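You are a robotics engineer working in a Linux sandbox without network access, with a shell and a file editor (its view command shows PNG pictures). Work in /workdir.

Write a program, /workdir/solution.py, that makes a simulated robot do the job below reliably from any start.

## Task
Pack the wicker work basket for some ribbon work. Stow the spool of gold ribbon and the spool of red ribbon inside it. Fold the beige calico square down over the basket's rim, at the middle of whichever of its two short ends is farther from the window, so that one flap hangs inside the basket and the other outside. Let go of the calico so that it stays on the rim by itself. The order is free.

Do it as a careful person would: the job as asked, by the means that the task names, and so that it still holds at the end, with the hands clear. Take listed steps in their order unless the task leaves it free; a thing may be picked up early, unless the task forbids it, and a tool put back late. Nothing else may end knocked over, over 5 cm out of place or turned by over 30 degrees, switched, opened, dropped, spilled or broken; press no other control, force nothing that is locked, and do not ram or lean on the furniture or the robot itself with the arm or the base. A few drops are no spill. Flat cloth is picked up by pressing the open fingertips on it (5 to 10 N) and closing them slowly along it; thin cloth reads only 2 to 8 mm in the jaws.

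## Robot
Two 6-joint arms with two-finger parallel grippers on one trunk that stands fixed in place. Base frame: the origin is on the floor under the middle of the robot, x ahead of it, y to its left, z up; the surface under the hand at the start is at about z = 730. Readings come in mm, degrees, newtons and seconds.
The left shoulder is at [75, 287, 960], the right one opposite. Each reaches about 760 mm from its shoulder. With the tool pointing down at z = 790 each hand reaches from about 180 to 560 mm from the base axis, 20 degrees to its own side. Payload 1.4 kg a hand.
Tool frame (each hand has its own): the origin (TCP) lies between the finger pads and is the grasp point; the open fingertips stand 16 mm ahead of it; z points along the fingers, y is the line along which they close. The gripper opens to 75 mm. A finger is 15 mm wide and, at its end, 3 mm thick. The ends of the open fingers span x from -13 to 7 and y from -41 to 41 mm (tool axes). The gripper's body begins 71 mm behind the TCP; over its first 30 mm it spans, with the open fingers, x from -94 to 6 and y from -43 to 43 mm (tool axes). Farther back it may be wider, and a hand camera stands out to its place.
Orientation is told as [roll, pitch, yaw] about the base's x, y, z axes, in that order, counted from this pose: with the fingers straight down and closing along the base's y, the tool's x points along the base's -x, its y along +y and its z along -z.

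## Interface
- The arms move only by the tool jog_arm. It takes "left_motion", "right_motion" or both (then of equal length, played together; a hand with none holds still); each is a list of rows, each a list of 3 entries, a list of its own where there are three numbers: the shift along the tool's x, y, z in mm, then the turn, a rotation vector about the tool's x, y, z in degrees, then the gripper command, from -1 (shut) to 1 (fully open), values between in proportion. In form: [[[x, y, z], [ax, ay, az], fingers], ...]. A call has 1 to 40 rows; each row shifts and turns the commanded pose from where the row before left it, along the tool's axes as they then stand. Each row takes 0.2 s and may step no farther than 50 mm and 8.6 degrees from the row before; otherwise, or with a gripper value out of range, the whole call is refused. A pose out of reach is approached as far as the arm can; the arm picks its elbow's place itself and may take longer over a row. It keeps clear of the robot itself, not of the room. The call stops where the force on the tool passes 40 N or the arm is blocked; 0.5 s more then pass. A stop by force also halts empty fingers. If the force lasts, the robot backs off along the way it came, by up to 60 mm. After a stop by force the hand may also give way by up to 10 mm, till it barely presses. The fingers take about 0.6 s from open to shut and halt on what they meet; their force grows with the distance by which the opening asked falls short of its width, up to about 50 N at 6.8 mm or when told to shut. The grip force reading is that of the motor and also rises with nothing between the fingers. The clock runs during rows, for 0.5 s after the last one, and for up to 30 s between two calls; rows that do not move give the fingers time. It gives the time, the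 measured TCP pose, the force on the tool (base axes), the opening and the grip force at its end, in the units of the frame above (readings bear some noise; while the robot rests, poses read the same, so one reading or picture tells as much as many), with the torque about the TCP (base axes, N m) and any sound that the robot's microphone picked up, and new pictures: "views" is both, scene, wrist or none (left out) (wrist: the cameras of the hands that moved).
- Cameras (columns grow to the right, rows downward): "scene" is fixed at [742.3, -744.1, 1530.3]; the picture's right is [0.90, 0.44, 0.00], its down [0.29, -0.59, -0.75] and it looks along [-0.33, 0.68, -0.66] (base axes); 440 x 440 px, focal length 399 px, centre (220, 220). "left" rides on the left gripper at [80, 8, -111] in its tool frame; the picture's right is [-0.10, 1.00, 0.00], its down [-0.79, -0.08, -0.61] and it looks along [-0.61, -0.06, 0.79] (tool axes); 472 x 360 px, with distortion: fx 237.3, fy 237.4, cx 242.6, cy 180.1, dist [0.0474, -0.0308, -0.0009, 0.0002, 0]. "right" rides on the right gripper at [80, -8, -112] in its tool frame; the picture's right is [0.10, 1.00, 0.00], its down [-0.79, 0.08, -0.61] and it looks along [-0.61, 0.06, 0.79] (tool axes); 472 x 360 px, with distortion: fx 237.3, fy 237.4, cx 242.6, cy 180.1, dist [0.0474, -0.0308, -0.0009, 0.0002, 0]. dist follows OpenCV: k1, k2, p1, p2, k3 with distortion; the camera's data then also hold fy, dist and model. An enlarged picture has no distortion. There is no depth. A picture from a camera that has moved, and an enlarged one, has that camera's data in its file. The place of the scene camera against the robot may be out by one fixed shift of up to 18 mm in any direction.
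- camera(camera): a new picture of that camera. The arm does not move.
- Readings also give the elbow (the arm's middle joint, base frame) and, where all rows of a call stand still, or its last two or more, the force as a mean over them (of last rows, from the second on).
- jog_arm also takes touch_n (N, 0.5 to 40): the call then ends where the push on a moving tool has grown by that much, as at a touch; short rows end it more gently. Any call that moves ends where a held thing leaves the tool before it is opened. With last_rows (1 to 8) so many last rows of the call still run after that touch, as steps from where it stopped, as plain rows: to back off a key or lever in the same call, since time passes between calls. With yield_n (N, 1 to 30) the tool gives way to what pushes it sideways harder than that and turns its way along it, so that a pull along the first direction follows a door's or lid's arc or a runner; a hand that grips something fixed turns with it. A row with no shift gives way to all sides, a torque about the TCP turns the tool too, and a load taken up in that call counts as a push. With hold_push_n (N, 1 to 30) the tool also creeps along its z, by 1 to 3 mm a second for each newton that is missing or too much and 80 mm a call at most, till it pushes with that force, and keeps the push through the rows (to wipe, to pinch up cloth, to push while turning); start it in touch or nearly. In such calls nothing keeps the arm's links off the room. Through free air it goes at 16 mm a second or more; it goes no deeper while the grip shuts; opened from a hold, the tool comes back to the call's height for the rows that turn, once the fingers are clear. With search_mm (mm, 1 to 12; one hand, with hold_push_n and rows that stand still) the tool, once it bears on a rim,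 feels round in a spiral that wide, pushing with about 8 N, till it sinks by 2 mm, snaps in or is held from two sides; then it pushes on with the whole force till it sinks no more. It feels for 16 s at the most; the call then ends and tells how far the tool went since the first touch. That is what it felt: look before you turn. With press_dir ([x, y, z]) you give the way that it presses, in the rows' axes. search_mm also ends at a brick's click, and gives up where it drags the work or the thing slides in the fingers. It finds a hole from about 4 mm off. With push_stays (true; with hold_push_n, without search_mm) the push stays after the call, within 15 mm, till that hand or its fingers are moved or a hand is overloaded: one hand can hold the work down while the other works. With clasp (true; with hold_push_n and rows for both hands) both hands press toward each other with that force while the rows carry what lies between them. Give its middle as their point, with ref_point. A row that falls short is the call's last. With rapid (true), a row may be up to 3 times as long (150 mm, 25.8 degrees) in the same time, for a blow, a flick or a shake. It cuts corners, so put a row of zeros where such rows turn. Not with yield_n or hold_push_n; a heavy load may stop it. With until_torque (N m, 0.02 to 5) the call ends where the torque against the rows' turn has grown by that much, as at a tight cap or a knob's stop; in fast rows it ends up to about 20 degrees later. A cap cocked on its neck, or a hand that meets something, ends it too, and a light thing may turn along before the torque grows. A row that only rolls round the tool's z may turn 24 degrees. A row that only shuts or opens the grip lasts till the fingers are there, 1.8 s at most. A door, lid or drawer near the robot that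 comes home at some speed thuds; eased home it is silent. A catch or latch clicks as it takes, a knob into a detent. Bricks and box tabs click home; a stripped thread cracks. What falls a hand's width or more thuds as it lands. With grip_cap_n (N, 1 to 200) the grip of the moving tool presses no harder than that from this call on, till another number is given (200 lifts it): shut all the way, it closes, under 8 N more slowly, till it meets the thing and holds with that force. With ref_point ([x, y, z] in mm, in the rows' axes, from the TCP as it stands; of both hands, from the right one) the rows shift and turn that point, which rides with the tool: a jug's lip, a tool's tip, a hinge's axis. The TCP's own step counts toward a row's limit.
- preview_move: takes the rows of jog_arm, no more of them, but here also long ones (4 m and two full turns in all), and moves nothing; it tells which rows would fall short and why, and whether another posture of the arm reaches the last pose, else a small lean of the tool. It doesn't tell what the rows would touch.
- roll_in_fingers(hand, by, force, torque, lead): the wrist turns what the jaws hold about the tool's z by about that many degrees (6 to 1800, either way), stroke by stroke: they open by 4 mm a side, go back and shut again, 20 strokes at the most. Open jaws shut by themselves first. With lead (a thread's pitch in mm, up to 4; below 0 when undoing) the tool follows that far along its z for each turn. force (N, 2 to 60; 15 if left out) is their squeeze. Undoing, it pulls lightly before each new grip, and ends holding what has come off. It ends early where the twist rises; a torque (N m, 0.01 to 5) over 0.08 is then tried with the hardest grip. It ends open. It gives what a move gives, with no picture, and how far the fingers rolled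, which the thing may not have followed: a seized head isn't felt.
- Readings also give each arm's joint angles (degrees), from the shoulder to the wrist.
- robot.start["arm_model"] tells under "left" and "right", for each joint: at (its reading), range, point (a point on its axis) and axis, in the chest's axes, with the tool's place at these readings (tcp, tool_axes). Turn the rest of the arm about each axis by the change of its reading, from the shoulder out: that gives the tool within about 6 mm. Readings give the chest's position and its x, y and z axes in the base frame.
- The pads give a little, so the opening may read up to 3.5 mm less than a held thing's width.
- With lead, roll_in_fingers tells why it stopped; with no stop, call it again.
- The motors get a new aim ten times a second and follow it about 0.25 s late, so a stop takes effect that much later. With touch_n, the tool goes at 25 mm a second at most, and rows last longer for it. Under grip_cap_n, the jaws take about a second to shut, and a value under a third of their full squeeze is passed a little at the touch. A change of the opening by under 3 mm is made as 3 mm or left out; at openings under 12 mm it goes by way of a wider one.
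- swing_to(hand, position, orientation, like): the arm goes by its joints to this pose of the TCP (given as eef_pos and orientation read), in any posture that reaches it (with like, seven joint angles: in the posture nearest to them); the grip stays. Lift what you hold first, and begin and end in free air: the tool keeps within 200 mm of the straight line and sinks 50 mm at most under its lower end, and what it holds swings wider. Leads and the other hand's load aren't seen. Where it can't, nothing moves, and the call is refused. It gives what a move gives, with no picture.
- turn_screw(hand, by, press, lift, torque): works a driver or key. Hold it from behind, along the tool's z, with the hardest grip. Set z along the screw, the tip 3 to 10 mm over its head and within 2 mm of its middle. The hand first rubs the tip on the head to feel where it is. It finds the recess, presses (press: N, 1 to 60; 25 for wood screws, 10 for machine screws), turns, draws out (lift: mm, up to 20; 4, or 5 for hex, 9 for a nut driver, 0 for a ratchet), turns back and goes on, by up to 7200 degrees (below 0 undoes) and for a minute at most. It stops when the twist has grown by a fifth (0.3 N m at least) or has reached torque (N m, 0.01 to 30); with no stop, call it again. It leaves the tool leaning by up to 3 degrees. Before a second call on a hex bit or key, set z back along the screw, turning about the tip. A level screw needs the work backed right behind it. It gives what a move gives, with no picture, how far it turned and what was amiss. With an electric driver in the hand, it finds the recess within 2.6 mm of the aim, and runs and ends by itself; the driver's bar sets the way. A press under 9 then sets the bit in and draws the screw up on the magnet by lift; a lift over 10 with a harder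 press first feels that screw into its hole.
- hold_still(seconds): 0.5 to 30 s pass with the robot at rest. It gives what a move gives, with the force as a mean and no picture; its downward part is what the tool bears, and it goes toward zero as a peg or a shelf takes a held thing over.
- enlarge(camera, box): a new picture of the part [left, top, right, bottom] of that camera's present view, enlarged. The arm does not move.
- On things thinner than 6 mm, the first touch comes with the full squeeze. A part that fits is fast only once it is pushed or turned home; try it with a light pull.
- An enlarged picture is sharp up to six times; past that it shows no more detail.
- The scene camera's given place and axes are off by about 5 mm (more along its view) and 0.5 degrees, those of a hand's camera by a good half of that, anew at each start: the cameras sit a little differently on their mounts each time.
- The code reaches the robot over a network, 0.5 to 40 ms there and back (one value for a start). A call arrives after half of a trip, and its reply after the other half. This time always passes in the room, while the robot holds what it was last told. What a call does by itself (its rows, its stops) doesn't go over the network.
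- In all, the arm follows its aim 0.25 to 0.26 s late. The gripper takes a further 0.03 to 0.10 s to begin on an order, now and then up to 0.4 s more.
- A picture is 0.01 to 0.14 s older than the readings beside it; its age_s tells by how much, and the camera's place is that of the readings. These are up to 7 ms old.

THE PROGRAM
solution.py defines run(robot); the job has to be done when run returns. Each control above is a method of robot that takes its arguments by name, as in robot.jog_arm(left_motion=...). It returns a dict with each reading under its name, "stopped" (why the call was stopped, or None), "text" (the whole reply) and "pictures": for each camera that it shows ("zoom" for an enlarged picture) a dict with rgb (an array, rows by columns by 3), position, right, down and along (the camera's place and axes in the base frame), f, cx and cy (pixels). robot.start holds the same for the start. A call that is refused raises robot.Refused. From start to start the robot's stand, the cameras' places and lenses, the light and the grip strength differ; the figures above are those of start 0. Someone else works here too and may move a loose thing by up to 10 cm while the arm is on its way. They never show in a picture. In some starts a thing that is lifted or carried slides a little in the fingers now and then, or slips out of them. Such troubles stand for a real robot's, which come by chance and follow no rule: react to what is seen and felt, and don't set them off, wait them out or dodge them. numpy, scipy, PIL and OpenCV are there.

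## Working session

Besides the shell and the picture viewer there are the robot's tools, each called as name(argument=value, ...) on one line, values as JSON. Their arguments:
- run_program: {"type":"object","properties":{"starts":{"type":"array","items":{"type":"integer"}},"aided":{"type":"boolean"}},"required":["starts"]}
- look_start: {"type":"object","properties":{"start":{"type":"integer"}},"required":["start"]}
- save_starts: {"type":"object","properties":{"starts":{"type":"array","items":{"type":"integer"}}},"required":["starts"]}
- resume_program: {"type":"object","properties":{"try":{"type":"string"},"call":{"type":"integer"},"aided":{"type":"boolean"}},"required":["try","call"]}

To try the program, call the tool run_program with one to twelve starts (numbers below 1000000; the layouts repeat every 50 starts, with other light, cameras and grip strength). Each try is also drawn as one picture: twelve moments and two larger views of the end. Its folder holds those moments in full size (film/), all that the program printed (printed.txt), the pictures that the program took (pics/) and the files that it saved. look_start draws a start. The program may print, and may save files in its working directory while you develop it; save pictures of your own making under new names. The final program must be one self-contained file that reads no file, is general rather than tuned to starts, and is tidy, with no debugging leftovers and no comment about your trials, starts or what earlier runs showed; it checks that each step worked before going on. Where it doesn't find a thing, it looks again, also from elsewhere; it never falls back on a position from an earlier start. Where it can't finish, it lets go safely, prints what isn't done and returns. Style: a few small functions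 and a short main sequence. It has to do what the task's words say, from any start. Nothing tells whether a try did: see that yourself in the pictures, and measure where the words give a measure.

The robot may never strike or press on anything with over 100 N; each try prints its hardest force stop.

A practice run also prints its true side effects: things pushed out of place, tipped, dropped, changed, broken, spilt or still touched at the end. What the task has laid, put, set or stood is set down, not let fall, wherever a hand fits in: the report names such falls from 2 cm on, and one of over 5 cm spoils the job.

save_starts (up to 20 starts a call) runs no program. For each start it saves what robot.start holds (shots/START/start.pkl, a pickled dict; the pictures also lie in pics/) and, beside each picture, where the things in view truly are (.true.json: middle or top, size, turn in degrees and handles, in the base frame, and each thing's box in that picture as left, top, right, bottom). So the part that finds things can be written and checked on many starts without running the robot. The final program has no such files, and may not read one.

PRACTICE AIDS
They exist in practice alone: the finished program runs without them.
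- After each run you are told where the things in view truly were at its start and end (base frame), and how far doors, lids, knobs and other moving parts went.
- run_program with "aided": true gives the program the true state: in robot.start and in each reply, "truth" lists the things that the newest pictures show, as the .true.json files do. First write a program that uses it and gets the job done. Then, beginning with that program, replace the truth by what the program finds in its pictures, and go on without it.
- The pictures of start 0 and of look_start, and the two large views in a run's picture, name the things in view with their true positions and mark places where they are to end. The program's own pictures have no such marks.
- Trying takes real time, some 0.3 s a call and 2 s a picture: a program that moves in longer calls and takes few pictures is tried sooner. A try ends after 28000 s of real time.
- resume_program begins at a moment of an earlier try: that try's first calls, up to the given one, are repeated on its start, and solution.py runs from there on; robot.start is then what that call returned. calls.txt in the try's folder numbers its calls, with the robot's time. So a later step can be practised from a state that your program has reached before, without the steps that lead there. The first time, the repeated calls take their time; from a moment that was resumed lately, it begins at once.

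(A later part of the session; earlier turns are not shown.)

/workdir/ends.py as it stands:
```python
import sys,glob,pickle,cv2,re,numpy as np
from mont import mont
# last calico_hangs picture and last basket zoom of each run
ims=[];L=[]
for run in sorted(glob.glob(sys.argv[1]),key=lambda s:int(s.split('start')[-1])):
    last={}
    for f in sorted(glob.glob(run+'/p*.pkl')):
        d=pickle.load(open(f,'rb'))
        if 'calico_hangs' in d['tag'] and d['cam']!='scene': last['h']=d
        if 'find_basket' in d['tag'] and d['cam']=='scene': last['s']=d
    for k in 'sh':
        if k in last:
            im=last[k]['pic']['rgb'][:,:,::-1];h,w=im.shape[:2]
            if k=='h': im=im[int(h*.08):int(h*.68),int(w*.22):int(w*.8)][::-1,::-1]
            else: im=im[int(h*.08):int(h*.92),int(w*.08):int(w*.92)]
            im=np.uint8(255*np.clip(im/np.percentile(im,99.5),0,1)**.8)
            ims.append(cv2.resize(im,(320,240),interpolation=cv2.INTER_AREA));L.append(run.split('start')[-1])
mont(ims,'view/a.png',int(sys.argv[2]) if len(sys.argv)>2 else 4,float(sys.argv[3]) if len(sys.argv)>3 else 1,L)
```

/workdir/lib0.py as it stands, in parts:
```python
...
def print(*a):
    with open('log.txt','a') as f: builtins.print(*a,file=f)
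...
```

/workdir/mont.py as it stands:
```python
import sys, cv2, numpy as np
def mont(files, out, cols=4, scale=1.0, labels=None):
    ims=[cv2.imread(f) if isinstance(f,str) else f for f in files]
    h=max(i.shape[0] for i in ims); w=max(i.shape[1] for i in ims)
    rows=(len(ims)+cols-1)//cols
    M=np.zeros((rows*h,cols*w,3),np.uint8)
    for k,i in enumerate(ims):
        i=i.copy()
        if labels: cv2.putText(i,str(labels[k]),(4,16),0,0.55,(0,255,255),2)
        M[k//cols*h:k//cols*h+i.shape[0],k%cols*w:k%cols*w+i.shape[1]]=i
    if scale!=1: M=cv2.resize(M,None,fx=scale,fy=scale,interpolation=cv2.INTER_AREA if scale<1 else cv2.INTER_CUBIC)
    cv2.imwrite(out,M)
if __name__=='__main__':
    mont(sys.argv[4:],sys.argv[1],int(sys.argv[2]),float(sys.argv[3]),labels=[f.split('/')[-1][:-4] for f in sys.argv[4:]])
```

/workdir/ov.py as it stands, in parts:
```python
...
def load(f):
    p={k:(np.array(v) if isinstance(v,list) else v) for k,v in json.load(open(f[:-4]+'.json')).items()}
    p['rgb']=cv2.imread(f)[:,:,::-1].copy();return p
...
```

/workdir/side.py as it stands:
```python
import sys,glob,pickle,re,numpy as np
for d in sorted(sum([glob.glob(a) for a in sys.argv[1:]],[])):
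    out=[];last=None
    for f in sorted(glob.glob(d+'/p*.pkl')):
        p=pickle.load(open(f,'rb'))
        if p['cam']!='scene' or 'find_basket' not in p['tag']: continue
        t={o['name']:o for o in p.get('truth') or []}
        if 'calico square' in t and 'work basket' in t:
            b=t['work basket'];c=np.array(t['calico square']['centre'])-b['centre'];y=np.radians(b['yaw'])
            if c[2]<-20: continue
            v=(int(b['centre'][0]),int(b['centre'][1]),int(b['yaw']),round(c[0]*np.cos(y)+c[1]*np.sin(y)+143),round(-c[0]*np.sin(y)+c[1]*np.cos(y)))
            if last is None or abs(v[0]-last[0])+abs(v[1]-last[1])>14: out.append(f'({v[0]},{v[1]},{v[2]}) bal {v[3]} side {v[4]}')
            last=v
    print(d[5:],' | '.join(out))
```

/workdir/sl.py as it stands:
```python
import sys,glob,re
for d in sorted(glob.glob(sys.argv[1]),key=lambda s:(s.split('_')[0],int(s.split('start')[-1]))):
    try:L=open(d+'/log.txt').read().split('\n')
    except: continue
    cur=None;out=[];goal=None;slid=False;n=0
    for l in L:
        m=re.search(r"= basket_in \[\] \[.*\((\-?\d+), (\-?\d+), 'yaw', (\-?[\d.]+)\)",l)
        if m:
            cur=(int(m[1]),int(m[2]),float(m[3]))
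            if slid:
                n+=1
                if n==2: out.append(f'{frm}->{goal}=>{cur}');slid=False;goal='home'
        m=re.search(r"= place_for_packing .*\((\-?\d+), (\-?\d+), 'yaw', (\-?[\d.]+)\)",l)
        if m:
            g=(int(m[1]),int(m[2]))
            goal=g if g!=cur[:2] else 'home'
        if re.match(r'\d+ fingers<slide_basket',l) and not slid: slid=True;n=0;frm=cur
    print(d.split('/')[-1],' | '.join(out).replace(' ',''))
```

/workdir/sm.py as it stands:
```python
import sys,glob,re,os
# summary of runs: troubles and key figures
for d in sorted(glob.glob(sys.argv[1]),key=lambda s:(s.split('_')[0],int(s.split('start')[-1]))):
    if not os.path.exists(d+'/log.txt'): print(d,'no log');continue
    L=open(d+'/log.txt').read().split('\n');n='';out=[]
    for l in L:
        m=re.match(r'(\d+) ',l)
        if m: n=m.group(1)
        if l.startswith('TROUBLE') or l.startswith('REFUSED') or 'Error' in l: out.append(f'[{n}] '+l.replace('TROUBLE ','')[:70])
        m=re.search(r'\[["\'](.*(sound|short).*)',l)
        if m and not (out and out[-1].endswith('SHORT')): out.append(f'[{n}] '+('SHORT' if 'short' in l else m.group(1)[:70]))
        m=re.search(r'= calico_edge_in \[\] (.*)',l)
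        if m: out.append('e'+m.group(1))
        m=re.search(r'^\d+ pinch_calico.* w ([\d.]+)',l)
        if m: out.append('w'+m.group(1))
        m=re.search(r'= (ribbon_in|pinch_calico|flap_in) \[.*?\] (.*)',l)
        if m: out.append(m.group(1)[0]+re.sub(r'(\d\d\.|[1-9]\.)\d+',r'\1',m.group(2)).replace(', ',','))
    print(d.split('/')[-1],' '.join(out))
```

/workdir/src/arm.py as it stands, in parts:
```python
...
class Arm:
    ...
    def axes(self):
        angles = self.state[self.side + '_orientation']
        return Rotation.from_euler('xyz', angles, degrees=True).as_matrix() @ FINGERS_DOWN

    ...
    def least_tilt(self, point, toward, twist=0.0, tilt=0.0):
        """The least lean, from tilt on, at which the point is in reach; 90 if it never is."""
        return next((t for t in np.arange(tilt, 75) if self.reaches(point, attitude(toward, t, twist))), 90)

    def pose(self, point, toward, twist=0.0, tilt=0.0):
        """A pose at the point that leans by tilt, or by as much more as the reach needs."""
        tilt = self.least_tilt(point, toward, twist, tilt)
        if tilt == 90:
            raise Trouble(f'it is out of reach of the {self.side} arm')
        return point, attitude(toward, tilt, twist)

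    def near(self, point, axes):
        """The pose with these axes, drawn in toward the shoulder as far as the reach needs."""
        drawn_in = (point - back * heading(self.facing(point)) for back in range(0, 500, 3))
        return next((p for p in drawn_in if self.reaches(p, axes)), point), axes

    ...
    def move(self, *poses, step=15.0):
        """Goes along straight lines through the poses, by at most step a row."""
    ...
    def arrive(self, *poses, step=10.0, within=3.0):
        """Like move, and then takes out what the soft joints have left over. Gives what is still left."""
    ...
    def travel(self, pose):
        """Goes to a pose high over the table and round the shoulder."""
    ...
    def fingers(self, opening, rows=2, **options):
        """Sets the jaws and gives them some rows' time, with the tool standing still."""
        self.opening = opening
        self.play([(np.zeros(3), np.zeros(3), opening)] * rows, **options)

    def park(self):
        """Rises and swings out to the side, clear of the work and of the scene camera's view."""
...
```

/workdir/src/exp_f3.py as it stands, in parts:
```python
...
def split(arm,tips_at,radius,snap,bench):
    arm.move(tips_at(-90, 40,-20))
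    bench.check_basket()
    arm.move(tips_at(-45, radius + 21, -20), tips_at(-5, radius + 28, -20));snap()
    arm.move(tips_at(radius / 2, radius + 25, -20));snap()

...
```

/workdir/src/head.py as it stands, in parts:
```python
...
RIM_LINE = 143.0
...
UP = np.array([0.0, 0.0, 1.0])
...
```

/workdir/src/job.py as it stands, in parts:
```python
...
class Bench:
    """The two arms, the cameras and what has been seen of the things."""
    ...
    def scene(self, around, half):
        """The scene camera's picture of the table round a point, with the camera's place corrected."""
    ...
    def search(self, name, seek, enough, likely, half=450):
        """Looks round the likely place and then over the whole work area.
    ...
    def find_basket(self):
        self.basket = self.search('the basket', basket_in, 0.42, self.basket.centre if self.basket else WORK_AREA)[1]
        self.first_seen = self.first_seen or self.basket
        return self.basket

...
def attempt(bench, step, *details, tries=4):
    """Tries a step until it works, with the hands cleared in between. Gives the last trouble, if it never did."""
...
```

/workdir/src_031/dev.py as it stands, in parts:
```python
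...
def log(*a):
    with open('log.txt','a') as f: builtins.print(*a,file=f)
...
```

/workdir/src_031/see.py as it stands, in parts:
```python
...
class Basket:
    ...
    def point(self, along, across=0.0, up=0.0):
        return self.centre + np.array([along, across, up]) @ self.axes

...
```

run_program(starts=[50,60,62,63,65,67], aided=true)

```text
start 50: the program ran to its end; ended at 224 s after 149 calls; force stops 0; side effects: none; picture: runs/037_start50/film.png
truly, at the start (base frame, mm): ribbon spool middle [606.0, -193.0, 765.0], turned 32.0 degrees; work basket middle [705.0, 60.0, 775.0], turned 0.0 degrees; ribbon spool middle [640.0, -85.0, 765.0], turned -90.0 degrees; calico square middle [410.0, 101.0, 731.0], its own corners [[304.0, 201.0, 731.0], [306.0, 7.0, 732.0], [503.0, 8.0, 733.0], [501.0, 201.0, 732.0]], 100% lying open; woven pouch middle [393.0, -447.0, 747.0]; dotted lining middle [365.0, -578.0, 733.0], its own corners [[267.0, -512.0, 733.0], [368.0, -690.0, 734.0], [453.0, -621.0, 736.0], [373.0, -489.0, 746.0]], 100% lying open; gold strap end middle [370.0, -338.0, 732.0]; gold strap middle [484.0, -352.0, 760.0]; woven pouch middle [465.0, -326.0, 748.0]; flowered ribbon end middle [551.0, -518.0, 734.0]; leather tag middle [605.0, 244.0, 731.0], turned -82.0 degrees
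truly, at the end (base frame, mm): ribbon spool middle [776.0, 57.0, 774.0], turned 58.0 degrees; work basket middle [698.0, 74.0, 775.0], turned 3.0 degrees; ribbon spool middle [627.0, 45.0, 773.0], turned -60.0 degrees; calico square middle [561.0, 59.0, 780.0], its own corners [[517.0, 144.0, 731.0], [546.0, -25.0, 732.0], [608.0, -10.0, 746.0], [569.0, 131.0, 743.0]], 28% lying open; dotted lining middle [365.0, -578.0, 733.0], its own corners [[267.0, -512.0, 733.0], [368.0, -690.0, 734.0], [453.0, -621.0, 736.0], [373.0, -489.0, 746.0]], 100% lying open; sponge middle [-60.0, 690.0, 816.0]; woven pouch middle [393.0, -447.0, 747.0]; pressing board middle [425.0, 490.0, 741.0], turned -90.0 degrees; gold strap end middle [370.0, -338.0, 732.0]; spray bottle middle [-50.0, 880.0, 935.0], turned -90.0 degrees; gold strap middle [484.0, -352.0, 760.0]; iron heat dial middle [450.0, 840.0, 817.0], turned to 0.0 degrees (shut 0.0, open 270.0); woven pouch middle [465.0, -326.0, 747.0]; flowered ribbon end middle [551.0, -518.0, 734.0]
truly, parts that move: iron heat dial turns from 0 (shut) to 270 (open) degrees: 0 at the start, 0 to 0 on the way, 0 at the end
done: calico on the rim
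done: gold spool in the basket
done: red spool in the basket
done: basket back in its place

start 60: the program ran to its end; ended at 222 s after 151 calls; force stops 0; side effects: none; picture: runs/037_start60/film.png
truly, at the start (base frame, mm): ribbon spool middle [606.0, -143.0, 765.0], turned 32.0 degrees; work basket middle [705.0, 110.0, 775.0], turned 0.0 degrees; ribbon spool middle [640.0, -35.0, 765.0], turned -90.0 degrees; calico square middle [410.0, 151.0, 731.0], its own corners [[304.0, 251.0, 731.0], [306.0, 57.0, 732.0], [503.0, 58.0, 733.0], [501.0, 251.0, 732.0]], 100% lying open; woven pouch middle [393.0, -397.0, 747.0]; dotted lining middle [365.0, -528.0, 733.0], its own corners [[267.0, -462.0, 733.0], [368.0, -640.0, 734.0], [453.0, -571.0, 736.0], [373.0, -439.0, 746.0]], 100% lying open; gold strap end middle [370.0, -288.0, 732.0]; gold strap middle [484.0, -302.0, 760.0]; woven pouch middle [465.0, -276.0, 748.0]; flowered ribbon end middle [551.0, -468.0, 734.0]; leather tag middle [605.0, 294.0, 731.0], turned -82.0 degrees; flowered ribbon middle [614.0, -483.0, 734.0]
truly, at the end (base frame, mm): ribbon spool middle [779.0, 65.0, 774.0], turned 58.0 degrees; work basket middle [705.0, 89.0, 775.0], turned -3.0 degrees; ribbon spool middle [641.0, 78.0, 773.0], turned -94.0 degrees; calico square middle [565.0, 138.0, 780.0], its own corners [[607.0, 224.0, 731.0], [491.0, 105.0, 732.0], [556.0, 145.0, 810.0], [619.0, 164.0, 740.0]], 28% lying open; dotted lining middle [365.0, -528.0, 733.0], its own corners [[267.0, -462.0, 733.0], [368.0, -640.0, 734.0], [453.0, -571.0, 736.0], [373.0, -439.0, 746.0]], 100% lying open; pressing board middle [425.0, 540.0, 741.0], turned -90.0 degrees; woven pouch middle [393.0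, -397.0, 747.0]; gold strap end middle [370.0, -288.0, 732.0]; gold strap middle [484.0, -302.0, 760.0]
done: calico on the rim
done: gold spool in the basket
done: red spool in the basket
done: basket back in its place

start 62: the program ran to its end; ended at 222 s after 151 calls; force stops 0; side effects: none; picture: runs/037_start62/film.png
truly, at the start (base frame, mm): ribbon spool middle [606.0, -193.0, 765.0], turned 32.0 degrees; work basket middle [705.0, 60.0, 775.0], turned 0.0 degrees; ribbon spool middle [640.0, -85.0, 765.0], turned -90.0 degrees; calico square middle [410.0, 101.0, 731.0], its own corners [[304.0, 201.0, 731.0], [306.0, 7.0, 732.0], [503.0, 8.0, 733.0], [501.0, 201.0, 732.0]], 100% lying open; woven pouch middle [393.0, -447.0, 747.0]; dotted lining middle [365.0, -578.0, 733.0], its own corners [[267.0, -512.0, 733.0], [368.0, -690.0, 734.0], [453.0, -621.0, 736.0], [373.0, -489.0, 746.0]], 100% lying open; gold strap end middle [370.0, -338.0, 732.0]; gold strap middle [484.0, -352.0, 760.0]; woven pouch middle [465.0, -326.0, 748.0]; flowered ribbon end middle [551.0, -517.0, 734.0]
truly, at the end (base frame, mm): ribbon spool middle [755.0, 41.0, 774.0], turned 80.0 degrees; work basket middle [719.0, 60.0, 775.0], turned 1.0 degrees; ribbon spool middle [637.0, 95.0, 774.0], turned -47.0 degrees; calico square middle [582.0, 66.0, 779.0], its own corners [[577.0, 135.0, 746.0], [552.0, -12.0, 734.0], [617.0, -12.0, 738.0], [591.0, 86.0, 752.0]], 33% lying open; dotted lining middle [365.0, -578.0, 733.0], its own corners [[267.0, -512.0, 733.0], [368.0, -690.0, 734.0], [453.0, -621.0, 736.0], [373.0, -489.0, 746.0]], 100% lying open; woven pouch middle [393.0, -447.0, 747.0]; pressing board middle [425.0, 490.0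, 741.0], turned -90.0 degrees; gold strap end middle [371.0, -338.0, 732.0]; gold strap middle [484.0, -352.0, 760.0]; woven pouch middle [465.0, -326.0, 747.0]; flowered ribbon end middle [551.0, -517.0, 734.0]
done: calico on the rim
done: gold spool in the basket
done: red spool in the basket
done: basket back in its place

start 63: the program ran to its end; ended at 238 s after 165 calls; force stops 0; side effects: none; picture: runs/037_start63/film.png
truly, at the start (base frame, mm): ribbon spool middle [556.0, -143.0, 765.0], turned 32.0 degrees; work basket middle [655.0, 110.0, 775.0], turned 0.0 degrees; ribbon spool middle [590.0, -35.0, 765.0], turned -90.0 degrees; calico square middle [360.0, 151.0, 731.0], its own corners [[254.0, 251.0, 731.0], [256.0, 57.0, 732.0], [453.0, 58.0, 733.0], [451.0, 251.0, 732.0]], 100% lying open; woven pouch middle [343.0, -397.0, 747.0]; dotted lining middle [315.0, -528.0, 733.0], its own corners [[217.0, -462.0, 733.0], [318.0, -640.0, 734.0], [403.0, -571.0, 736.0], [323.0, -439.0, 746.0]], 100% lying open; gold strap end middle [320.0, -288.0, 732.0]; gold strap middle [434.0, -302.0, 760.0]; woven pouch middle [415.0, -276.0, 748.0]; flowered ribbon end middle [501.0, -468.0, 734.0]; flowered ribbon middle [564.0, -483.0, 734.0]; leather tag middle [555.0, 294.0, 731.0], turned -82.0 degrees; leather tag middle [607.0, 290.0, 731.0], turned -91.0 degrees; gold ribbon middle [477.0, -158.0, 731.0]
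truly, at the end (base frame, mm): ribbon spool middle [740.0, 82.0, 774.0], turned 58.0 degrees; work basket middle [643.0, 105.0, 775.0], turned 2.0 degrees; ribbon spool middle [655.0, 122.0, 774.0], turned -50.0 degrees; calico square middle [503.0, 85.0, 782.0], its own corners [[500.0, 98.0, 730.0], [466.0, 25.0, 732.0], [513.0, 48.0, 766.0], [521.0, 107.0, 738.0]], 21% lying open; dotted lining middle [315.0, -528.0, 733.0], its own corners [[217.0, -462.0, 733.0], [318.0, -640.0, 734.0], [403.0, -571.0, 736.0], [323.0, -439.0, 746.0]], 100% lying open; pressing board middle [375.0, 540.0, 741.0], turned -90.0 degrees; woven pouch middle [343.0, -397.0, 747.0]; gold strap end middle [320.0, -288.0, 732.0]; sponge middle [-110.0, 740.0, 816.0]; flowered ribbon end middle [501.0, -468.0, 734.0]; gold strap middle [434.0, -302.0, 760.0]; woven pouch middle [415.0, -276.0, 747.0]; iron heat dial middle [400.0, 890.0, 817.0], turned to 0.0 degrees (shut 0.0, open 270.0)
truly, parts that move: iron heat dial turns from 0 (shut) to 270 (open) degrees: 0 at the start, 0 to 0 on the way, 0 at the end; eyelet press lever turns from 0 (shut) to 40 (open) degrees: -0 at the start, -0 to -0 on the way, -0 at the end
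done: calico on the rim
done: gold spool in the basket
done: red spool in the basket
done: basket back in its place

start 65: the program ran to its end; ended at 214 s after 152 calls; force stops 0; side effects: none; picture: runs/037_start65/film.png
truly, at the start (base frame, mm): ribbon spool middle [506.0, -93.0, 765.0], turned 32.0 degrees; work basket middle [605.0, 160.0, 775.0], turned 0.0 degrees; ribbon spool middle [540.0, 15.0, 765.0], turned -90.0 degrees; calico square middle [310.0, 201.0, 731.0], its own corners [[204.0, 301.0, 731.0], [206.0, 107.0, 732.0], [403.0, 108.0, 733.0], [401.0, 301.0, 732.0]], 100% lying open; woven pouch middle [293.0, -347.0, 747.0]; dotted lining middle [265.0, -478.0, 733.0], its own corners [[167.0, -412.0, 733.0], [268.0, -590.0, 734.0], [353.0, -521.0, 736.0], [273.0, -389.0, 746.0]], 100% lying open; flowered ribbon end middle [451.0, -418.0, 734.0]; gold strap middle [384.0, -252.0, 760.0]; gold strap end middle [270.0, -238.0, 732.0]; woven pouch middle [365.0, -226.0, 748.0]; flowered ribbon middle [514.0, -433.0, 734.0]; leather tag middle [505.0, 344.0, 731.0], turned -82.0 degrees; crochet hook middle [460.0, -66.0, 732.0], turned -90.0 degrees; leather tag middle [557.0, 340.0, 731.0], turned -91.0 degrees; gold ribbon middle [427.0, -108.0, 731.0]; sparkly teal yarn hank middle [594.0, -276.0, 734.0]
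truly, at the end (base frame, mm): ribbon spool middle [681.0, 127.0, 774.0], turned 68.0 degrees; work basket middle [604.0, 158.0, 775.0], turned -3.0 degrees; ribbon spool middle [536.0, 150.0, 773.0], turned -66.0 degrees; calico square middle [465.0, 130.0, 783.0], its own corners [[467.0, 142.0, 731.0], [458.0, 58.0, 732.0], [516.0, 87.0, 742.0], [475.0, 124.0, 746.0]], 20% lying open; dotted lining middle [265.0, -478.0, 733.0], its own corners [[167.0, -412.0, 733.0], [268.0, -590.0, 734.0], [353.0, -521.0, 736.0], [273.0, -389.0, 746.0]], 100% lying open; pressing board middle [325.0, 590.0, 741.0], turned -90.0 degrees; woven pouch middle [293.0, -347.0, 747.0]; flowered ribbon end middle [451.0, -417.0, 734.0]; gold strap end middle [270.0, -238.0, 732.0]; binder clip arm middle [534.0, -584.0, 741.0], turned to -0.0 degrees (shut 0.0, open 34.0); flowered ribbon middle [514.0, -433.0, 734.0]; gold strap middle [384.0, -252.0, 760.0]; unfinished pouch middle [507.0, -740.0, 742.0]
truly, parts that move: binder clip arm turns from 0 (shut) to 34 (open) degrees: -0 at the start, -0 to -0 on the way, -0 at the end; eyelet press lever turns from 0 (shut) to 40 (open) degrees: -0 at the start, -0 to -0 on the way, -0 at the end
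done: calico on the rim
done: gold spool in the basket
done: red spool in the basket
done: basket back in its place

start 67: the program ran to its end; ended at 214 s after 154 calls; force stops 0; side effects: none; picture: runs/037_start67/film.png
truly, at the start (base frame, mm): ribbon spool middle [556.0, -93.0, 765.0], turned 32.0 degrees; work basket middle [655.0, 160.0, 775.0], turned 0.0 degrees; ribbon spool middle [590.0, 15.0, 765.0], turned -90.0 degrees; calico square middle [360.0, 201.0, 731.0], its own corners [[254.0, 301.0, 731.0], [256.0, 107.0, 732.0], [453.0, 108.0, 733.0], [451.0, 301.0, 732.0]], 100% lying open; dotted lining middle [315.0, -478.0, 733.0], its own corners [[217.0, -412.0, 733.0], [318.0, -590.0, 734.0], [403.0, -521.0, 736.0], [323.0, -389.0, 746.0]], 100% lying open; woven pouch middle [343.0, -347.0, 747.0]; gold strap end middle [320.0, -238.0, 732.0]; gold strap middle [434.0, -252.0, 760.0]; flowered ribbon end middle [501.0, -417.0, 734.0]; woven pouch middle [415.0, -226.0, 748.0]; flowered ribbon middle [564.0, -433.0, 734.0]; leather tag middle [555.0, 344.0, 731.0], turned -82.0 degrees; crochet hook middle [510.0, -66.0, 732.0], turned -90.0 degrees; gold ribbon middle [477.0, -108.0, 731.0]
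truly, at the end (base frame, mm): ribbon spool middle [634.0, 122.0, 774.0], turned 35.0 degrees; work basket middle [654.0, 160.0, 775.0], turned 7.0 degrees; ribbon spool middle [694.0, 192.0, 773.0], turned -87.0 degrees; calico square middle [523.0, 112.0, 784.0], its own corners [[494.0, 122.0, 731.0], [532.0, 44.0, 732.0], [566.0, 80.0, 741.0], [530.0, 197.0, 787.0]], 21% lying open; dotted lining middle [315.0, -478.0, 733.0], its own corners [[217.0, -412.0, 733.0], [318.0, -590.0, 734.0], [403.0, -521.0, 736.0], [323.0, -389.0, 746.0]], 100% lying open; pressing board middle [375.0, 590.0, 741.0], turned -90.0 degrees; woven pouch middle [343.0, -347.0, 747.0]; sponge middle [-110.0, 790.0, 816.0]; flowered ribbon end middle [501.0, -417.0, 734.0]; gold strap end middle [321.0, -238.0, 732.0]
truly, parts that move: eyelet press ram slides from 0 (shut) to 22 (open) mm: -0 at the start, -0 to -0 on the way, -0 at the end
done: calico on the rim
done: gold spool in the basket
done: red spool in the basket
done: basket back in its place
```

```bash
cd /workdir; python3 ends.py 'runs/037_*' 4 1.05; python3 side.py 'runs/037_*'; python3 sm.py 'runs/037_*'; python3 sl.py 'runs/037_*'
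```

```text
037_start50 (705,60,0) bal 14 side -4 | (456,86,0) bal 3 side 2 | (698,74,3) bal 5 side -8
037_start60 (705,110,0) bal -6 side 29 | (480,102,-2) bal 2 side 39 | (705,89,-3) bal 1 side 42
037_start62 (705,60,0) bal 13 side 11 | (487,94,1) bal 8 side 8 | (719,60,1) bal 6 side 8
037_start63 (655,110,0) bal 1 side 4 | (457,153,1) bal 4 side -11 | (452,130,1) bal 3 side -13 | (643,105,2) bal 2 side -15
037_start65 (605,160,0) bal 15 side -13 | (465,185,-4) bal 6 side -14 | (604,158,-3) bal 6 side -35
037_start67 (655,160,0) bal 12 side -13 | (474,194,1) bal 6 side -30 | (654,160,7) bal 7 side -32
037_start50 e50 e44 w1.8 e44 p154 f82. r[0.758,-2.] r[0.906,0.0] f110.
037_start60 e46 w1.6 e22 p132 f164. r[0.83,-6.] r[0.921,-4.] f140.
037_start62 e55 e43 w1.7 e60 p170 f84. r[0.822,-4.] r[0.908,-2.] f86.
037_start63 e35 e44 w1.7 e64 p174 f156. r[0.8,-4.] r[0.909,0.0] f122.
037_start65 e53 e45 w4.0 e51 p161 f118. r[0.766,-4.] r[0.894,0.0] f140.
037_start67 e56 e46 w1.7 e63 p173 f98. r[0.827,-6.] r[0.931,-4.] f104.
037_start50 (703,54,0.9)->(464,82)=>(453,84,0.4)|(454,85,0.4)->home=>(696,71,4.2)
037_start60 (710,115,-1.1)->(468,118)=>(476,111,-3.4)|(477,111,-3.5)->home=>(707,94,-4.9)
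037_start62 (707,61,0.8)->(467,88)=>(485,92,1.8)|(485,93,1.8)->home=>(721,61,1.3)
037_start63 (655,108,0.8)->(456,135)=>(460,155,0.7)|(460,155,0.7)->(456,135)=>(455,127,0.5)|(454,124,-0.5)->home=>(645,104,2.7)
037_start65 (602,147,-1.2)->(442,180)=>(460,175,-4.7)|(457,176,-5.5)->home=>(601,146,-4.0)
037_start67 (651,154,0.5)->(450,166)=>(467,190,0.9)|(467,190,1.0)->home=>(651,154,7.4)
```

View /workdir/view/a.png

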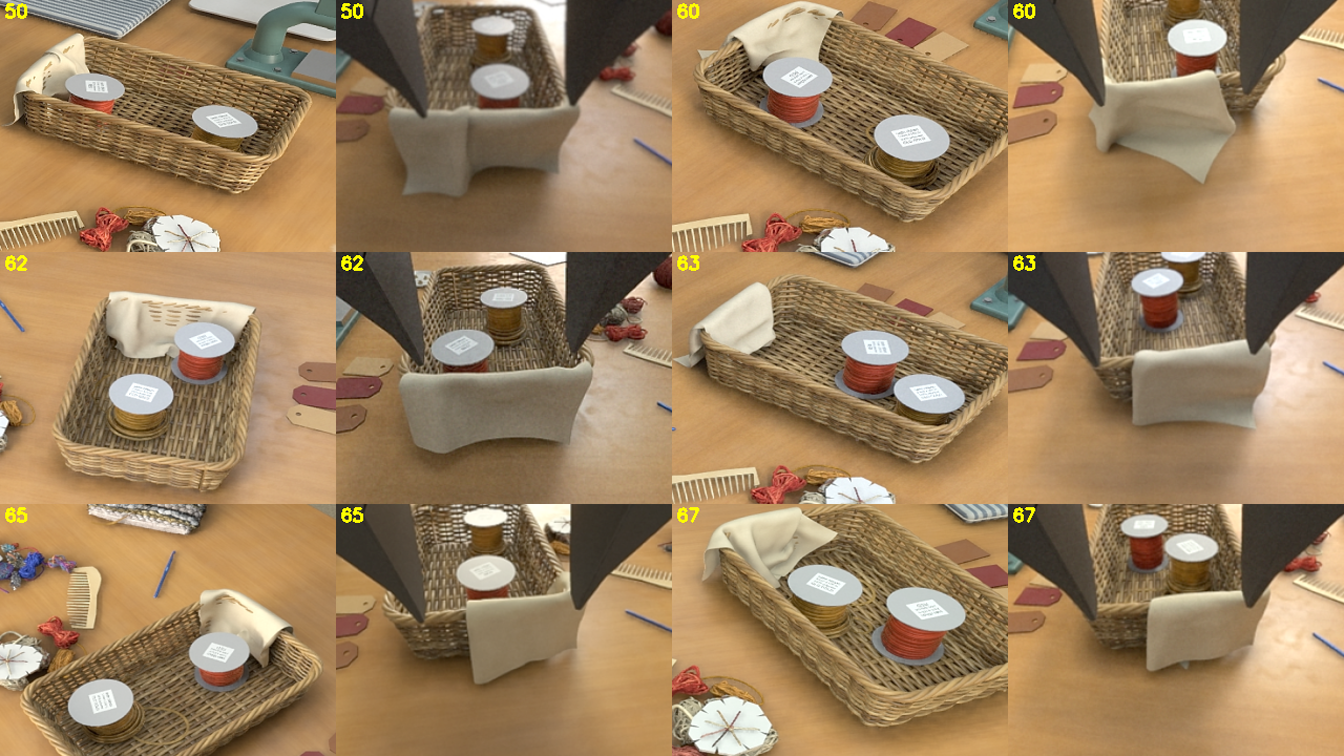

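```bash
cd /workdir; cat > slip.py <<'EOF'
import sys,glob,pickle,re,numpy as np,ast
for d in sorted(sum([glob.glob(a) for a in sys.argv[1:]],[])):
    L=open(d+'/log.txt').read().split('\n')
    def truth(k):
        t={o['name']:o for o in pickle.load(open(f'{d}/p{k:03d}.pkl','rb')).get('truth') or []}
        b=t['work basket'];y=np.radians(b['yaw']);c=t.get('calico square')
        return b['centre'][1]-143*np.sin(y),b['yaw'],(c['centre'][1] if c else np.nan)
    cur=None
    for l in L:
        if 'slide_basket' not in l: continue
        m=re.search(r'pic (\d+) scene .*check_basket',l)
        if m: cur=dict(a=truth(int(m[1])),rows=[]);continue
        if cur is None: continue
        q=re.search(r'^\d+ (\S+) l t \S+ n (\d+) (\[.*?\]) (\[.*?\]) F (\[.*?\]) w (\S+)',l)
        if q: cur['rows'].append((q[1],ast.literal_eval(q[3]),ast.literal_eval(q[4]),float(q[6])))
        m=re.search(r'pic (\d+) scene .*find_basket',l)
        if m:
            b=truth(int(m[1]));a=cur['a'];R=cur['rows']
            i=[k for k,r in enumerate(R) if r[0].startswith('fingers')]
            if len(i)==2:
                p0,g,e,o=R[i[0]-1],R[i[0]],R[i[1]-1],R[i[1]]
                print(d[5:],f"dx {e[1][0]-g[1][0]:5.0f} hand dy {e[1][1]-g[1][1]:4.0f} rim dy {b[0]-a[0]:4.0f} cloth dy {b[2]-a[2]:4.0f} | yaw {a[1]:.0f}->{b[1]:.0f} hand yaw {g[2][2]+90:.1f}->{e[2][2]+90:.1f} tilt {g[2][0]:.0f} | hand-rim at grip {g[1][1]-a[0]:.0f} close dy {g[1][1]-p0[1][1]:.0f} spring {np.round(np.subtract(o[1],e[1]))} w {g[3]}")
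            cur=None
EOF
python3 slip.py 'runs/037_*' 'runs/034_*'
```

```text
034_start58 dx  -196 hand dy   31 rim dy   29 cloth dy   31 | yaw 0->-3 hand yaw -0.1->-0.7 tilt 8 | hand-rim at grip 11 close dy 1 spring [ 2.  1. -2.] w 9.9
034_start58 dx   196 hand dy  -22 rim dy  -18 cloth dy  -21 | yaw -3->-2 hand yaw -1.5->-0.5 tilt 7 | hand-rim at grip 8 close dy 1 spring [-7.  4. -7.] w 9.8
034_start59 dx  -166 hand dy   16 rim dy   15 cloth dy   14 | yaw 0->2 hand yaw -0.9->-0.6 tilt 2 | hand-rim at grip 2 close dy -0 spring [-13.   4.  -3.] w 14.5
034_start59 dx   154 hand dy  -24 rim dy  -20 cloth dy  -22 | yaw 2->3 hand yaw 0.6->0.0 tilt -0 | hand-rim at grip 5 close dy 1 spring [-14.   6.  -4.] w 16.8
034_start60 dx  -236 hand dy    3 rim dy   -1 cloth dy    6 | yaw 0->-2 hand yaw -0.8->-0.7 tilt 14 | hand-rim at grip 8 close dy -0 spring [-0.  0. -3.] w 10.2
034_start60 dx   241 hand dy   -4 rim dy  -15 cloth dy   -9 | yaw -1->-2 hand yaw -1.4->-1.3 tilt 13 | hand-rim at grip 14 close dy 2 spring [-19.   6. -23.] w 10.2
034_start61 dx  -207 hand dy   -2 rim dy   -3 cloth dy    5 | yaw 0->-4 hand yaw 0.5->-0.8 tilt 1 | hand-rim at grip 5 close dy 1 spring [-20.   8. -15.] w 12.5
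034_start61 dx   -19 hand dy   11 rim dy   13 cloth dy    9 | yaw -4->-5 hand yaw -3.6->-0.6 tilt 1 | hand-rim at grip 5 close dy 2 spring [-16.   6.  -3.] w 13.4
034_start61 dx   219 hand dy   -2 rim dy   -8 cloth dy   -7 | yaw -2->-5 hand yaw -2.5->-0.9 tilt 0 | hand-rim at grip 12 close dy 2 spring [-22.   6.  -5.] w 13.2
034_start62 dx  -222 hand dy   30 rim dy   27 cloth dy   34 | yaw -1->1 hand yaw 0.0->0.8 tilt 21 | hand-rim at grip -2 close dy 1 spring [ -8.   3. -10.] w 10.3
034_start62 dx   -13 hand dy   30 rim dy   37 cloth dy   31 | yaw 2->0 hand yaw 91.5->89.9 tilt -2 | hand-rim at grip 96 close dy -4 spring [-3. 18. -6.] w 9.8
034_start62 dx   231 hand dy  -65 rim dy  -46 cloth dy  -65 | yaw 1->0 hand yaw 0.6->0.1 tilt 22 | hand-rim at grip 1 close dy 2 spring [10. -1.  3.] w 14.6
034_start63 dx  -194 hand dy   29 rim dy   41 cloth dy   30 | yaw 0->1 hand yaw 0.7->0.4 tilt 2 | hand-rim at grip -6 close dy -0 spring [-11.  -1.  -7.] w 12.9
034_start63 dx   192 hand dy  -61 rim dy  -50 cloth dy  -61 | yaw -1->2 hand yaw -1.4->1.1 tilt 3 | hand-rim at grip 3 close dy 0 spring [-6.  1. -8.] w 11.8
034_start64 dx  -218 hand dy   33 rim dy   38 cloth dy   38 | yaw 0->-1 hand yaw -1.2->-0.8 tilt 8 | hand-rim at grip 11 close dy 1 spring [-12.   2. -13.] w 10.2
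034_start64 dx   214 hand dy  -52 rim dy  -56 cloth dy  -54 | yaw -3->-2 hand yaw -3.4->-2.0 tilt 8 | hand-rim at grip 14 close dy 2 spring [-18.  10.  -9.] w 9.9
034_start65 dx  -159 hand dy   34 rim dy   34 cloth dy   35 | yaw 0->-3 hand yaw -1.0->-1.1 tilt 0 | hand-rim at grip -10 close dy 1 spring [-22.   5. -12.] w 12.2
034_start65 dx   160 hand dy  -36 rim dy  -28 cloth dy  -34 | yaw -3->-3 hand yaw -3.0->-1.4 tilt 0 | hand-rim at grip -5 close dy 3 spring [ -8.   3. -21.] w 12.4
034_start66 dx  -234 hand dy    8 rim dy    7 cloth dy   10 | yaw 0->0 hand yaw -1.2->-0.9 tilt 13 | hand-rim at grip 2 close dy -0 spring [-1. -1.  0.] w 10.8
034_start66 dx   234 hand dy   -5 rim dy   -5 cloth dy   -8 | yaw -1->0 hand yaw -0.4->-1.0 tilt 13 | hand-rim at grip -3 close dy -1 spring [-2.  1. -4.] w 10.8
034_start67 dx  -142 hand dy   29 rim dy   42 cloth dy   32 | yaw 0->2 hand yaw 0.2->0.4 tilt 2 | hand-rim at grip -8 close dy -2 spring [-23.   3. -16.] w 11.6
034_start67 dx   135 hand dy  -64 rim dy  -59 cloth dy  -64 | yaw 2->6 hand yaw 1.4->0.6 tilt 2 | hand-rim at grip 1 close dy 1 spring [-6.  1. -9.] w 11.9
037_start50 dx  -231 hand dy   26 rim dy   26 cloth dy   32 | yaw 0->0 hand yaw 0.3->0.4 tilt 22 | hand-rim at grip -8 close dy 0 spring [-25.  14. -22.] w 9.9
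037_start50 dx   251 hand dy  -34 rim dy  -19 cloth dy  -29 | yaw 0->3 hand yaw 0.1->0.5 tilt 21 | hand-rim at grip -2 close dy -0 spring [12. -3. 11.] w 9.9
037_start60 dx  -237 hand dy    6 rim dy   -3 cloth dy    7 | yaw 0->-2 hand yaw -0.3->-1.3 tilt 15 | hand-rim at grip 8 close dy -0 spring [ 1.  1. -0.] w 9.9
037_start60 dx   234 hand dy   -2 rim dy  -11 cloth dy   -8 | yaw -2->-3 hand yaw -3.0->-1.6 tilt 13 | hand-rim at grip 14 close dy 1 spring [-9.  3. -8.] w 10.2
037_start62 dx  -229 hand dy   26 rim dy   32 cloth dy   29 | yaw 0->1 hand yaw 0.6->0.9 tilt 22 | hand-rim at grip 2 close dy 2 spring [ 1. -1.  1.] w 9.6
037_start62 dx   228 hand dy  -35 rim dy  -34 cloth dy  -35 | yaw 1->1 hand yaw 1.3->0.3 tilt 23 | hand-rim at grip -1 close dy 3 spring [11.  0.  8.] w 9.8
037_start63 dx  -200 hand dy   26 rim dy   41 cloth dy   26 | yaw 0->1 hand yaw 0.4->1.1 tilt 3 | hand-rim at grip -4 close dy -1 spring [-16.  -1. -14.] w 11.5
037_start63 dx    -6 hand dy  -27 rim dy  -23 cloth dy  -25 | yaw 1->1 hand yaw 91.0->90.9 tilt -2 | hand-rim at grip 97 close dy -4 spring [-0. 12. -5.] w 10.6
037_start63 dx   194 hand dy  -30 rim dy  -26 cloth dy  -31 | yaw 0->2 hand yaw -0.5->1.4 tilt 3 | hand-rim at grip 0 close dy -1 spring [-16.   4.  -7.] w 12.0
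037_start65 dx  -152 hand dy   32 rim dy   35 cloth dy   34 | yaw 0->-4 hand yaw -0.4->-2.0 tilt 2 | hand-rim at grip -10 close dy 0 spring [-20.   3. -13.] w 11.0
037_start65 dx   133 hand dy  -41 rim dy  -30 cloth dy  -43 | yaw -4->-3 hand yaw -5.2->-1.5 tilt 2 | hand-rim at grip -4 close dy 0 spring [-11.   3.  -6.] w 12.4
037_start67 dx  -196 hand dy   13 rim dy   32 cloth dy   15 | yaw 0->1 hand yaw 0.2->0.4 tilt 2 | hand-rim at grip -8 close dy -2 spring [-17.   2. -14.] w 11.2
037_start67 dx   173 hand dy  -48 rim dy  -49 cloth dy  -50 | yaw 1->7 hand yaw 0.6->1.1 tilt 3 | hand-rim at grip -4 close dy -2 spring [-12.   1. -14.] w 11.9
```

```bash
cd /workdir; cat > src/exp_shift.py <<'EOF'

def state(bench):
    r=bench.robot.camera(camera='scene')
    t={o['name']:o for o in r['truth']}
    b=t['work basket'];y=np.radians(b['yaw']);c=np.array(t['calico square']['centre'])-b['centre']
    return np.round([b['centre'][0],b['centre'][1]-143*np.sin(y),b['yaw'],c[0]*np.cos(y)+c[1]*np.sin(y)+143,-c[0]*np.sin(y)+c[1]*np.cos(y),c[2]],0)

def shift(bench,by,cap,step,lift,depth=-12):
    arm,basket=bench.left,bench.find_basket()
    a=state(bench)
    start=basket.point(-RIM_LINE-6,0,depth)+bench.left_error
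    end=start+by*basket.axes[1]
    tilt=max(arm.least_tilt(p+(lift+6)*UP,basket.yaw,-90) for p in (start,end))
    grip=arm.pose(start,basket.yaw,-90,tilt);ax=grip[1]
    arm.opening=64
    arm.travel(arm.near(start+130*UP,ax))
    arm.arrive(arm.near(start+55*UP,ax),step=15,within=5)
    arm.arrive(grip)
    arm.fingers(0,3,grip_cap_n=cap)
    w=[arm.width];p0=arm.pos
    if lift:
        arm.move((start+lift*UP,ax),step=step);w.append(arm.width)
    arm.move((end+lift*UP,ax),step=step);w.append(arm.width)
    if lift:
        arm.move((end+LOWER*UP,ax),step=step);w.append(arm.width)
    d=arm.pos-p0
    arm.fingers(64)
    arm.move((arm.pos-70*arm.axes[:,2],arm.axes));arm.park()
    b=state(bench)
    log('SHIFT by',by,'cap',cap,'step',step,'lift',lift,'w',w,'hand',np.round(d),'before',a,'change',b-a)
    p=bench.scene(basket.point(-150,0,-20),130);K[0]+=1
    cv2.imwrite(f's{K[0]:02d}.png',cv2.resize(p['rgb'],(300,270))[:,:,::-1])
K=[0];LOWER=20
def run(robot):
    bench = Bench(robot)
    attempt(bench, survey)
    bench.window=0
    attempt(bench, hang_calico, tries=3)
    for v in VARIANTS:
        attempt(bench,shift,*v,tries=1)
VARIANTS=[(30,2,4,0),(-30,2,4,0),(30,6,4,0),(-30,6,1.5,0),(30,20,1.5,0),(-30,2,4,40),(30,5,4,40)]
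EOF
python3 mk.py src/head.py src/arm.py src/see.py src/job.py src/exp_shift.py src/dev.py
```

```text
(no output)
```

run_program(starts=[62,67], aided=true)

```text
start 62: the program ran to its end; ended at 238 s after 157 calls; force stops 0; side effects: basket was pushed out of place; picture: runs/038_start62/film.png
truly, at the start (base frame, mm): ribbon spool middle [606.0, -193.0, 765.0], turned 32.0 degrees; work basket middle [705.0, 60.0, 775.0], turned 0.0 degrees; ribbon spool middle [640.0, -85.0, 765.0], turned -90.0 degrees; calico square middle [410.0, 101.0, 731.0], its own corners [[304.0, 201.0, 731.0], [306.0, 7.0, 732.0], [503.0, 8.0, 733.0], [501.0, 201.0, 732.0]], 100% lying open; woven pouch middle [393.0, -447.0, 747.0]; dotted lining middle [365.0, -578.0, 733.0], its own corners [[267.0, -512.0, 733.0], [368.0, -690.0, 734.0], [453.0, -621.0, 736.0], [373.0, -489.0, 746.0]], 100% lying open; gold strap end middle [370.0, -338.0, 732.0]; gold strap middle [484.0, -352.0, 760.0]; woven pouch middle [465.0, -326.0, 748.0]; flowered ribbon end middle [551.0, -517.0, 734.0]
truly, at the end (base frame, mm): ribbon spool middle [606.0, -193.0, 765.0], turned 32.0 degrees; work basket middle [758.0, 88.0, 775.0], turned 2.0 degrees; ribbon spool middle [640.0, -85.0, 765.0], turned -90.0 degrees; calico square middle [623.0, 92.0, 782.0], its own corners [[609.0, 143.0, 739.0], [603.0, 20.0, 740.0], [654.0, 14.0, 739.0], [648.0, 152.0, 738.0]], 27% lying open; dotted lining middle [365.0, -578.0, 733.0], its own corners [[267.0, -512.0, 733.0], [368.0, -690.0, 734.0], [453.0, -621.0, 736.0], [373.0, -489.0, 746.0]], 100% lying open; woven pouch middle [393.0, -447.0, 747.0]; pressing board middle [425.0, 490.0, 741.0], turned -90.0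 degrees; gold strap end middle [370.0, -338.0, 732.0]; gold strap middle [484.0, -352.0, 760.0]; woven pouch middle [465.0, -326.0, 748.0]

start 67: the program ran to its end; ended at 250 s after 161 calls; force stops 0; side effects: none; picture: runs/038_start67/film.png
truly, at the start (base frame, mm): ribbon spool middle [556.0, -93.0, 765.0], turned 32.0 degrees; work basket middle [655.0, 160.0, 775.0], turned 0.0 degrees; ribbon spool middle [590.0, 15.0, 765.0], turned -90.0 degrees; calico square middle [360.0, 201.0, 731.0], its own corners [[254.0, 301.0, 731.0], [256.0, 107.0, 732.0], [453.0, 108.0, 733.0], [451.0, 301.0, 732.0]], 100% lying open; dotted lining middle [315.0, -478.0, 733.0], its own corners [[217.0, -412.0, 733.0], [318.0, -590.0, 734.0], [403.0, -521.0, 736.0], [323.0, -389.0, 746.0]], 100% lying open; woven pouch middle [343.0, -347.0, 747.0]; gold strap end middle [320.0, -238.0, 732.0]; gold strap middle [434.0, -252.0, 760.0]; flowered ribbon end middle [501.0, -417.0, 734.0]; woven pouch middle [415.0, -226.0, 748.0]; flowered ribbon middle [564.0, -433.0, 734.0]; leather tag middle [555.0, 344.0, 731.0], turned -82.0 degrees; crochet hook middle [510.0, -66.0, 732.0], turned -90.0 degrees; gold ribbon middle [477.0, -108.0, 731.0]
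truly, at the end (base frame, mm): ribbon spool middle [556.0, -93.0, 765.0], turned 32.0 degrees; work basket middle [689.0, 176.0, 775.0], turned 16.0 degrees; ribbon spool middle [590.0, 5.0, 765.0], turned -90.0 degrees; calico square middle [556.0, 139.0, 783.0], its own corners [[537.0, 162.0, 734.0], [547.0, 83.0, 731.0], [617.0, 73.0, 748.0], [550.0, 213.0, 752.0]], 26% lying open; dotted lining middle [315.0, -478.0, 733.0], its own corners [[217.0, -412.0, 733.0], [318.0, -590.0, 734.0], [403.0, -521.0, 736.0], [323.0, -389.0, 746.0]], 100% lying open; pressing board middle [375.0, 590.0, 741.0], turned -90.0 degrees; woven pouch middle [343.0, -347.0, 747.0]; sponge middle [-110.0, 790.0, 816.0]; flowered ribbon end middle [501.0, -417.0, 734.0]; gold strap end middle [320.0, -238.0, 732.0]
```

```bash
cd /workdir; grep -h 'SHIFT\|TROUBLE' runs/038_*/log.txt; cat > ss.py <<'EOF'
import sys,glob,cv2
from mont import mont
fs=sorted(glob.glob(sys.argv[1]+'/s[0-9]*.png'))
mont([cv2.imread(f) for f in fs],'view/a.png',int(sys.argv[2]),float(sys.argv[3]),[f.split('start')[-1][:-4] for f in fs])
EOF
python3 ss.py 'runs/038_*' 7 0.7
```

```text
SHIFT by 30 cap 2 step 4 lift 0 w [16.8, 16.8] hand [-1. 21. -2.] before [705.  60.   0.   8.   5.   9.] change [ 1. 16. -1.  0.  4. -1.]
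SHIFT by -30 cap 2 step 4 lift 0 w [13.2, 18.0] hand [  5. -26.  -0.] before [706.  76.  -1.   8.   9.   8.] change [  5. -20.   2.  -1.  -4.   0.]
SHIFT by 30 cap 6 step 4 lift 0 w [18.7, 18.7] hand [ 0. 22. -2.] before [711.  56.   1.   7.   5.   8.] change [ 3. 14. -1.  1.  4.  0.]
SHIFT by -30 cap 6 step 1.5 lift 0 w [20.9, 20.4] hand [  3. -22.   0.] before [714.  70.   0.   8.   9.   8.] change [  6. -25.   2.  -1.   5.   0.]
SHIFT by 30 cap 20 step 1.5 lift 0 w [13.9, 9.8] hand [ 5. 28. -6.] before [720.  45.   2.   7.  14.   8.] change [11. 28.  0. -1. -2.  0.]
TROUBLE stopped in row 10 (left hand): the held thing left the tool; the commanded pose is now the measured one
SHIFT by 30 cap 5 step 4 lift 40 w [24.7, 16.1, 14.6, 14.6] hand [ 3. 25. 38.] before [744.  58.   2.   8.  11.   9.] change [14. 25.  0.  0. -2. -2.]
SHIFT by 30 cap 2 step 4 lift 0 w [13.9, 13.9] hand [ 4. 22. -4.] before [655. 160.   0.  10. -12.  10.] change [ 7. 19. -1. -3.  1. -1.]
SHIFT by -30 cap 2 step 4 lift 0 w [10.6, 10.6] hand [ -4. -22.   6.] before [662. 179.  -1.   7. -11.   9.] change [  7. -31.   7.   1.   7.   0.]
SHIFT by 30 cap 6 step 4 lift 0 w [10.6, 10.6] hand [-0. 24. -4.] before [669. 148.   6.   8.  -4.   9.] change [ 5. 25.  0. -2. -2. -1.]
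SHIFT by -30 cap 6 step 1.5 lift 0 w [9.9, 9.9] hand [  4. -25.  -0.] before [674. 173.   6.   6.  -6.   8.] change [  6. -37.   4.   0.  11.   0.]
SHIFT by 30 cap 20 step 1.5 lift 0 w [10.6, 10.6] hand [-6. 21. -4.] before [680. 136.  10.   6.   5.   8.] change [-9. 19.  2.  1. -3.  0.]
SHIFT by -30 cap 2 step 4 lift 40 w [13.5, 10.2, 10.2, 10.2] hand [ 13. -31.  28.] before [671. 155.  12.   7.   2.   8.] change [ 20. -30.   3.  -1.  -4.   0.]
TROUBLE stopped in row 9 (left hand): the held thing left the tool; the commanded pose is now the measured one
```

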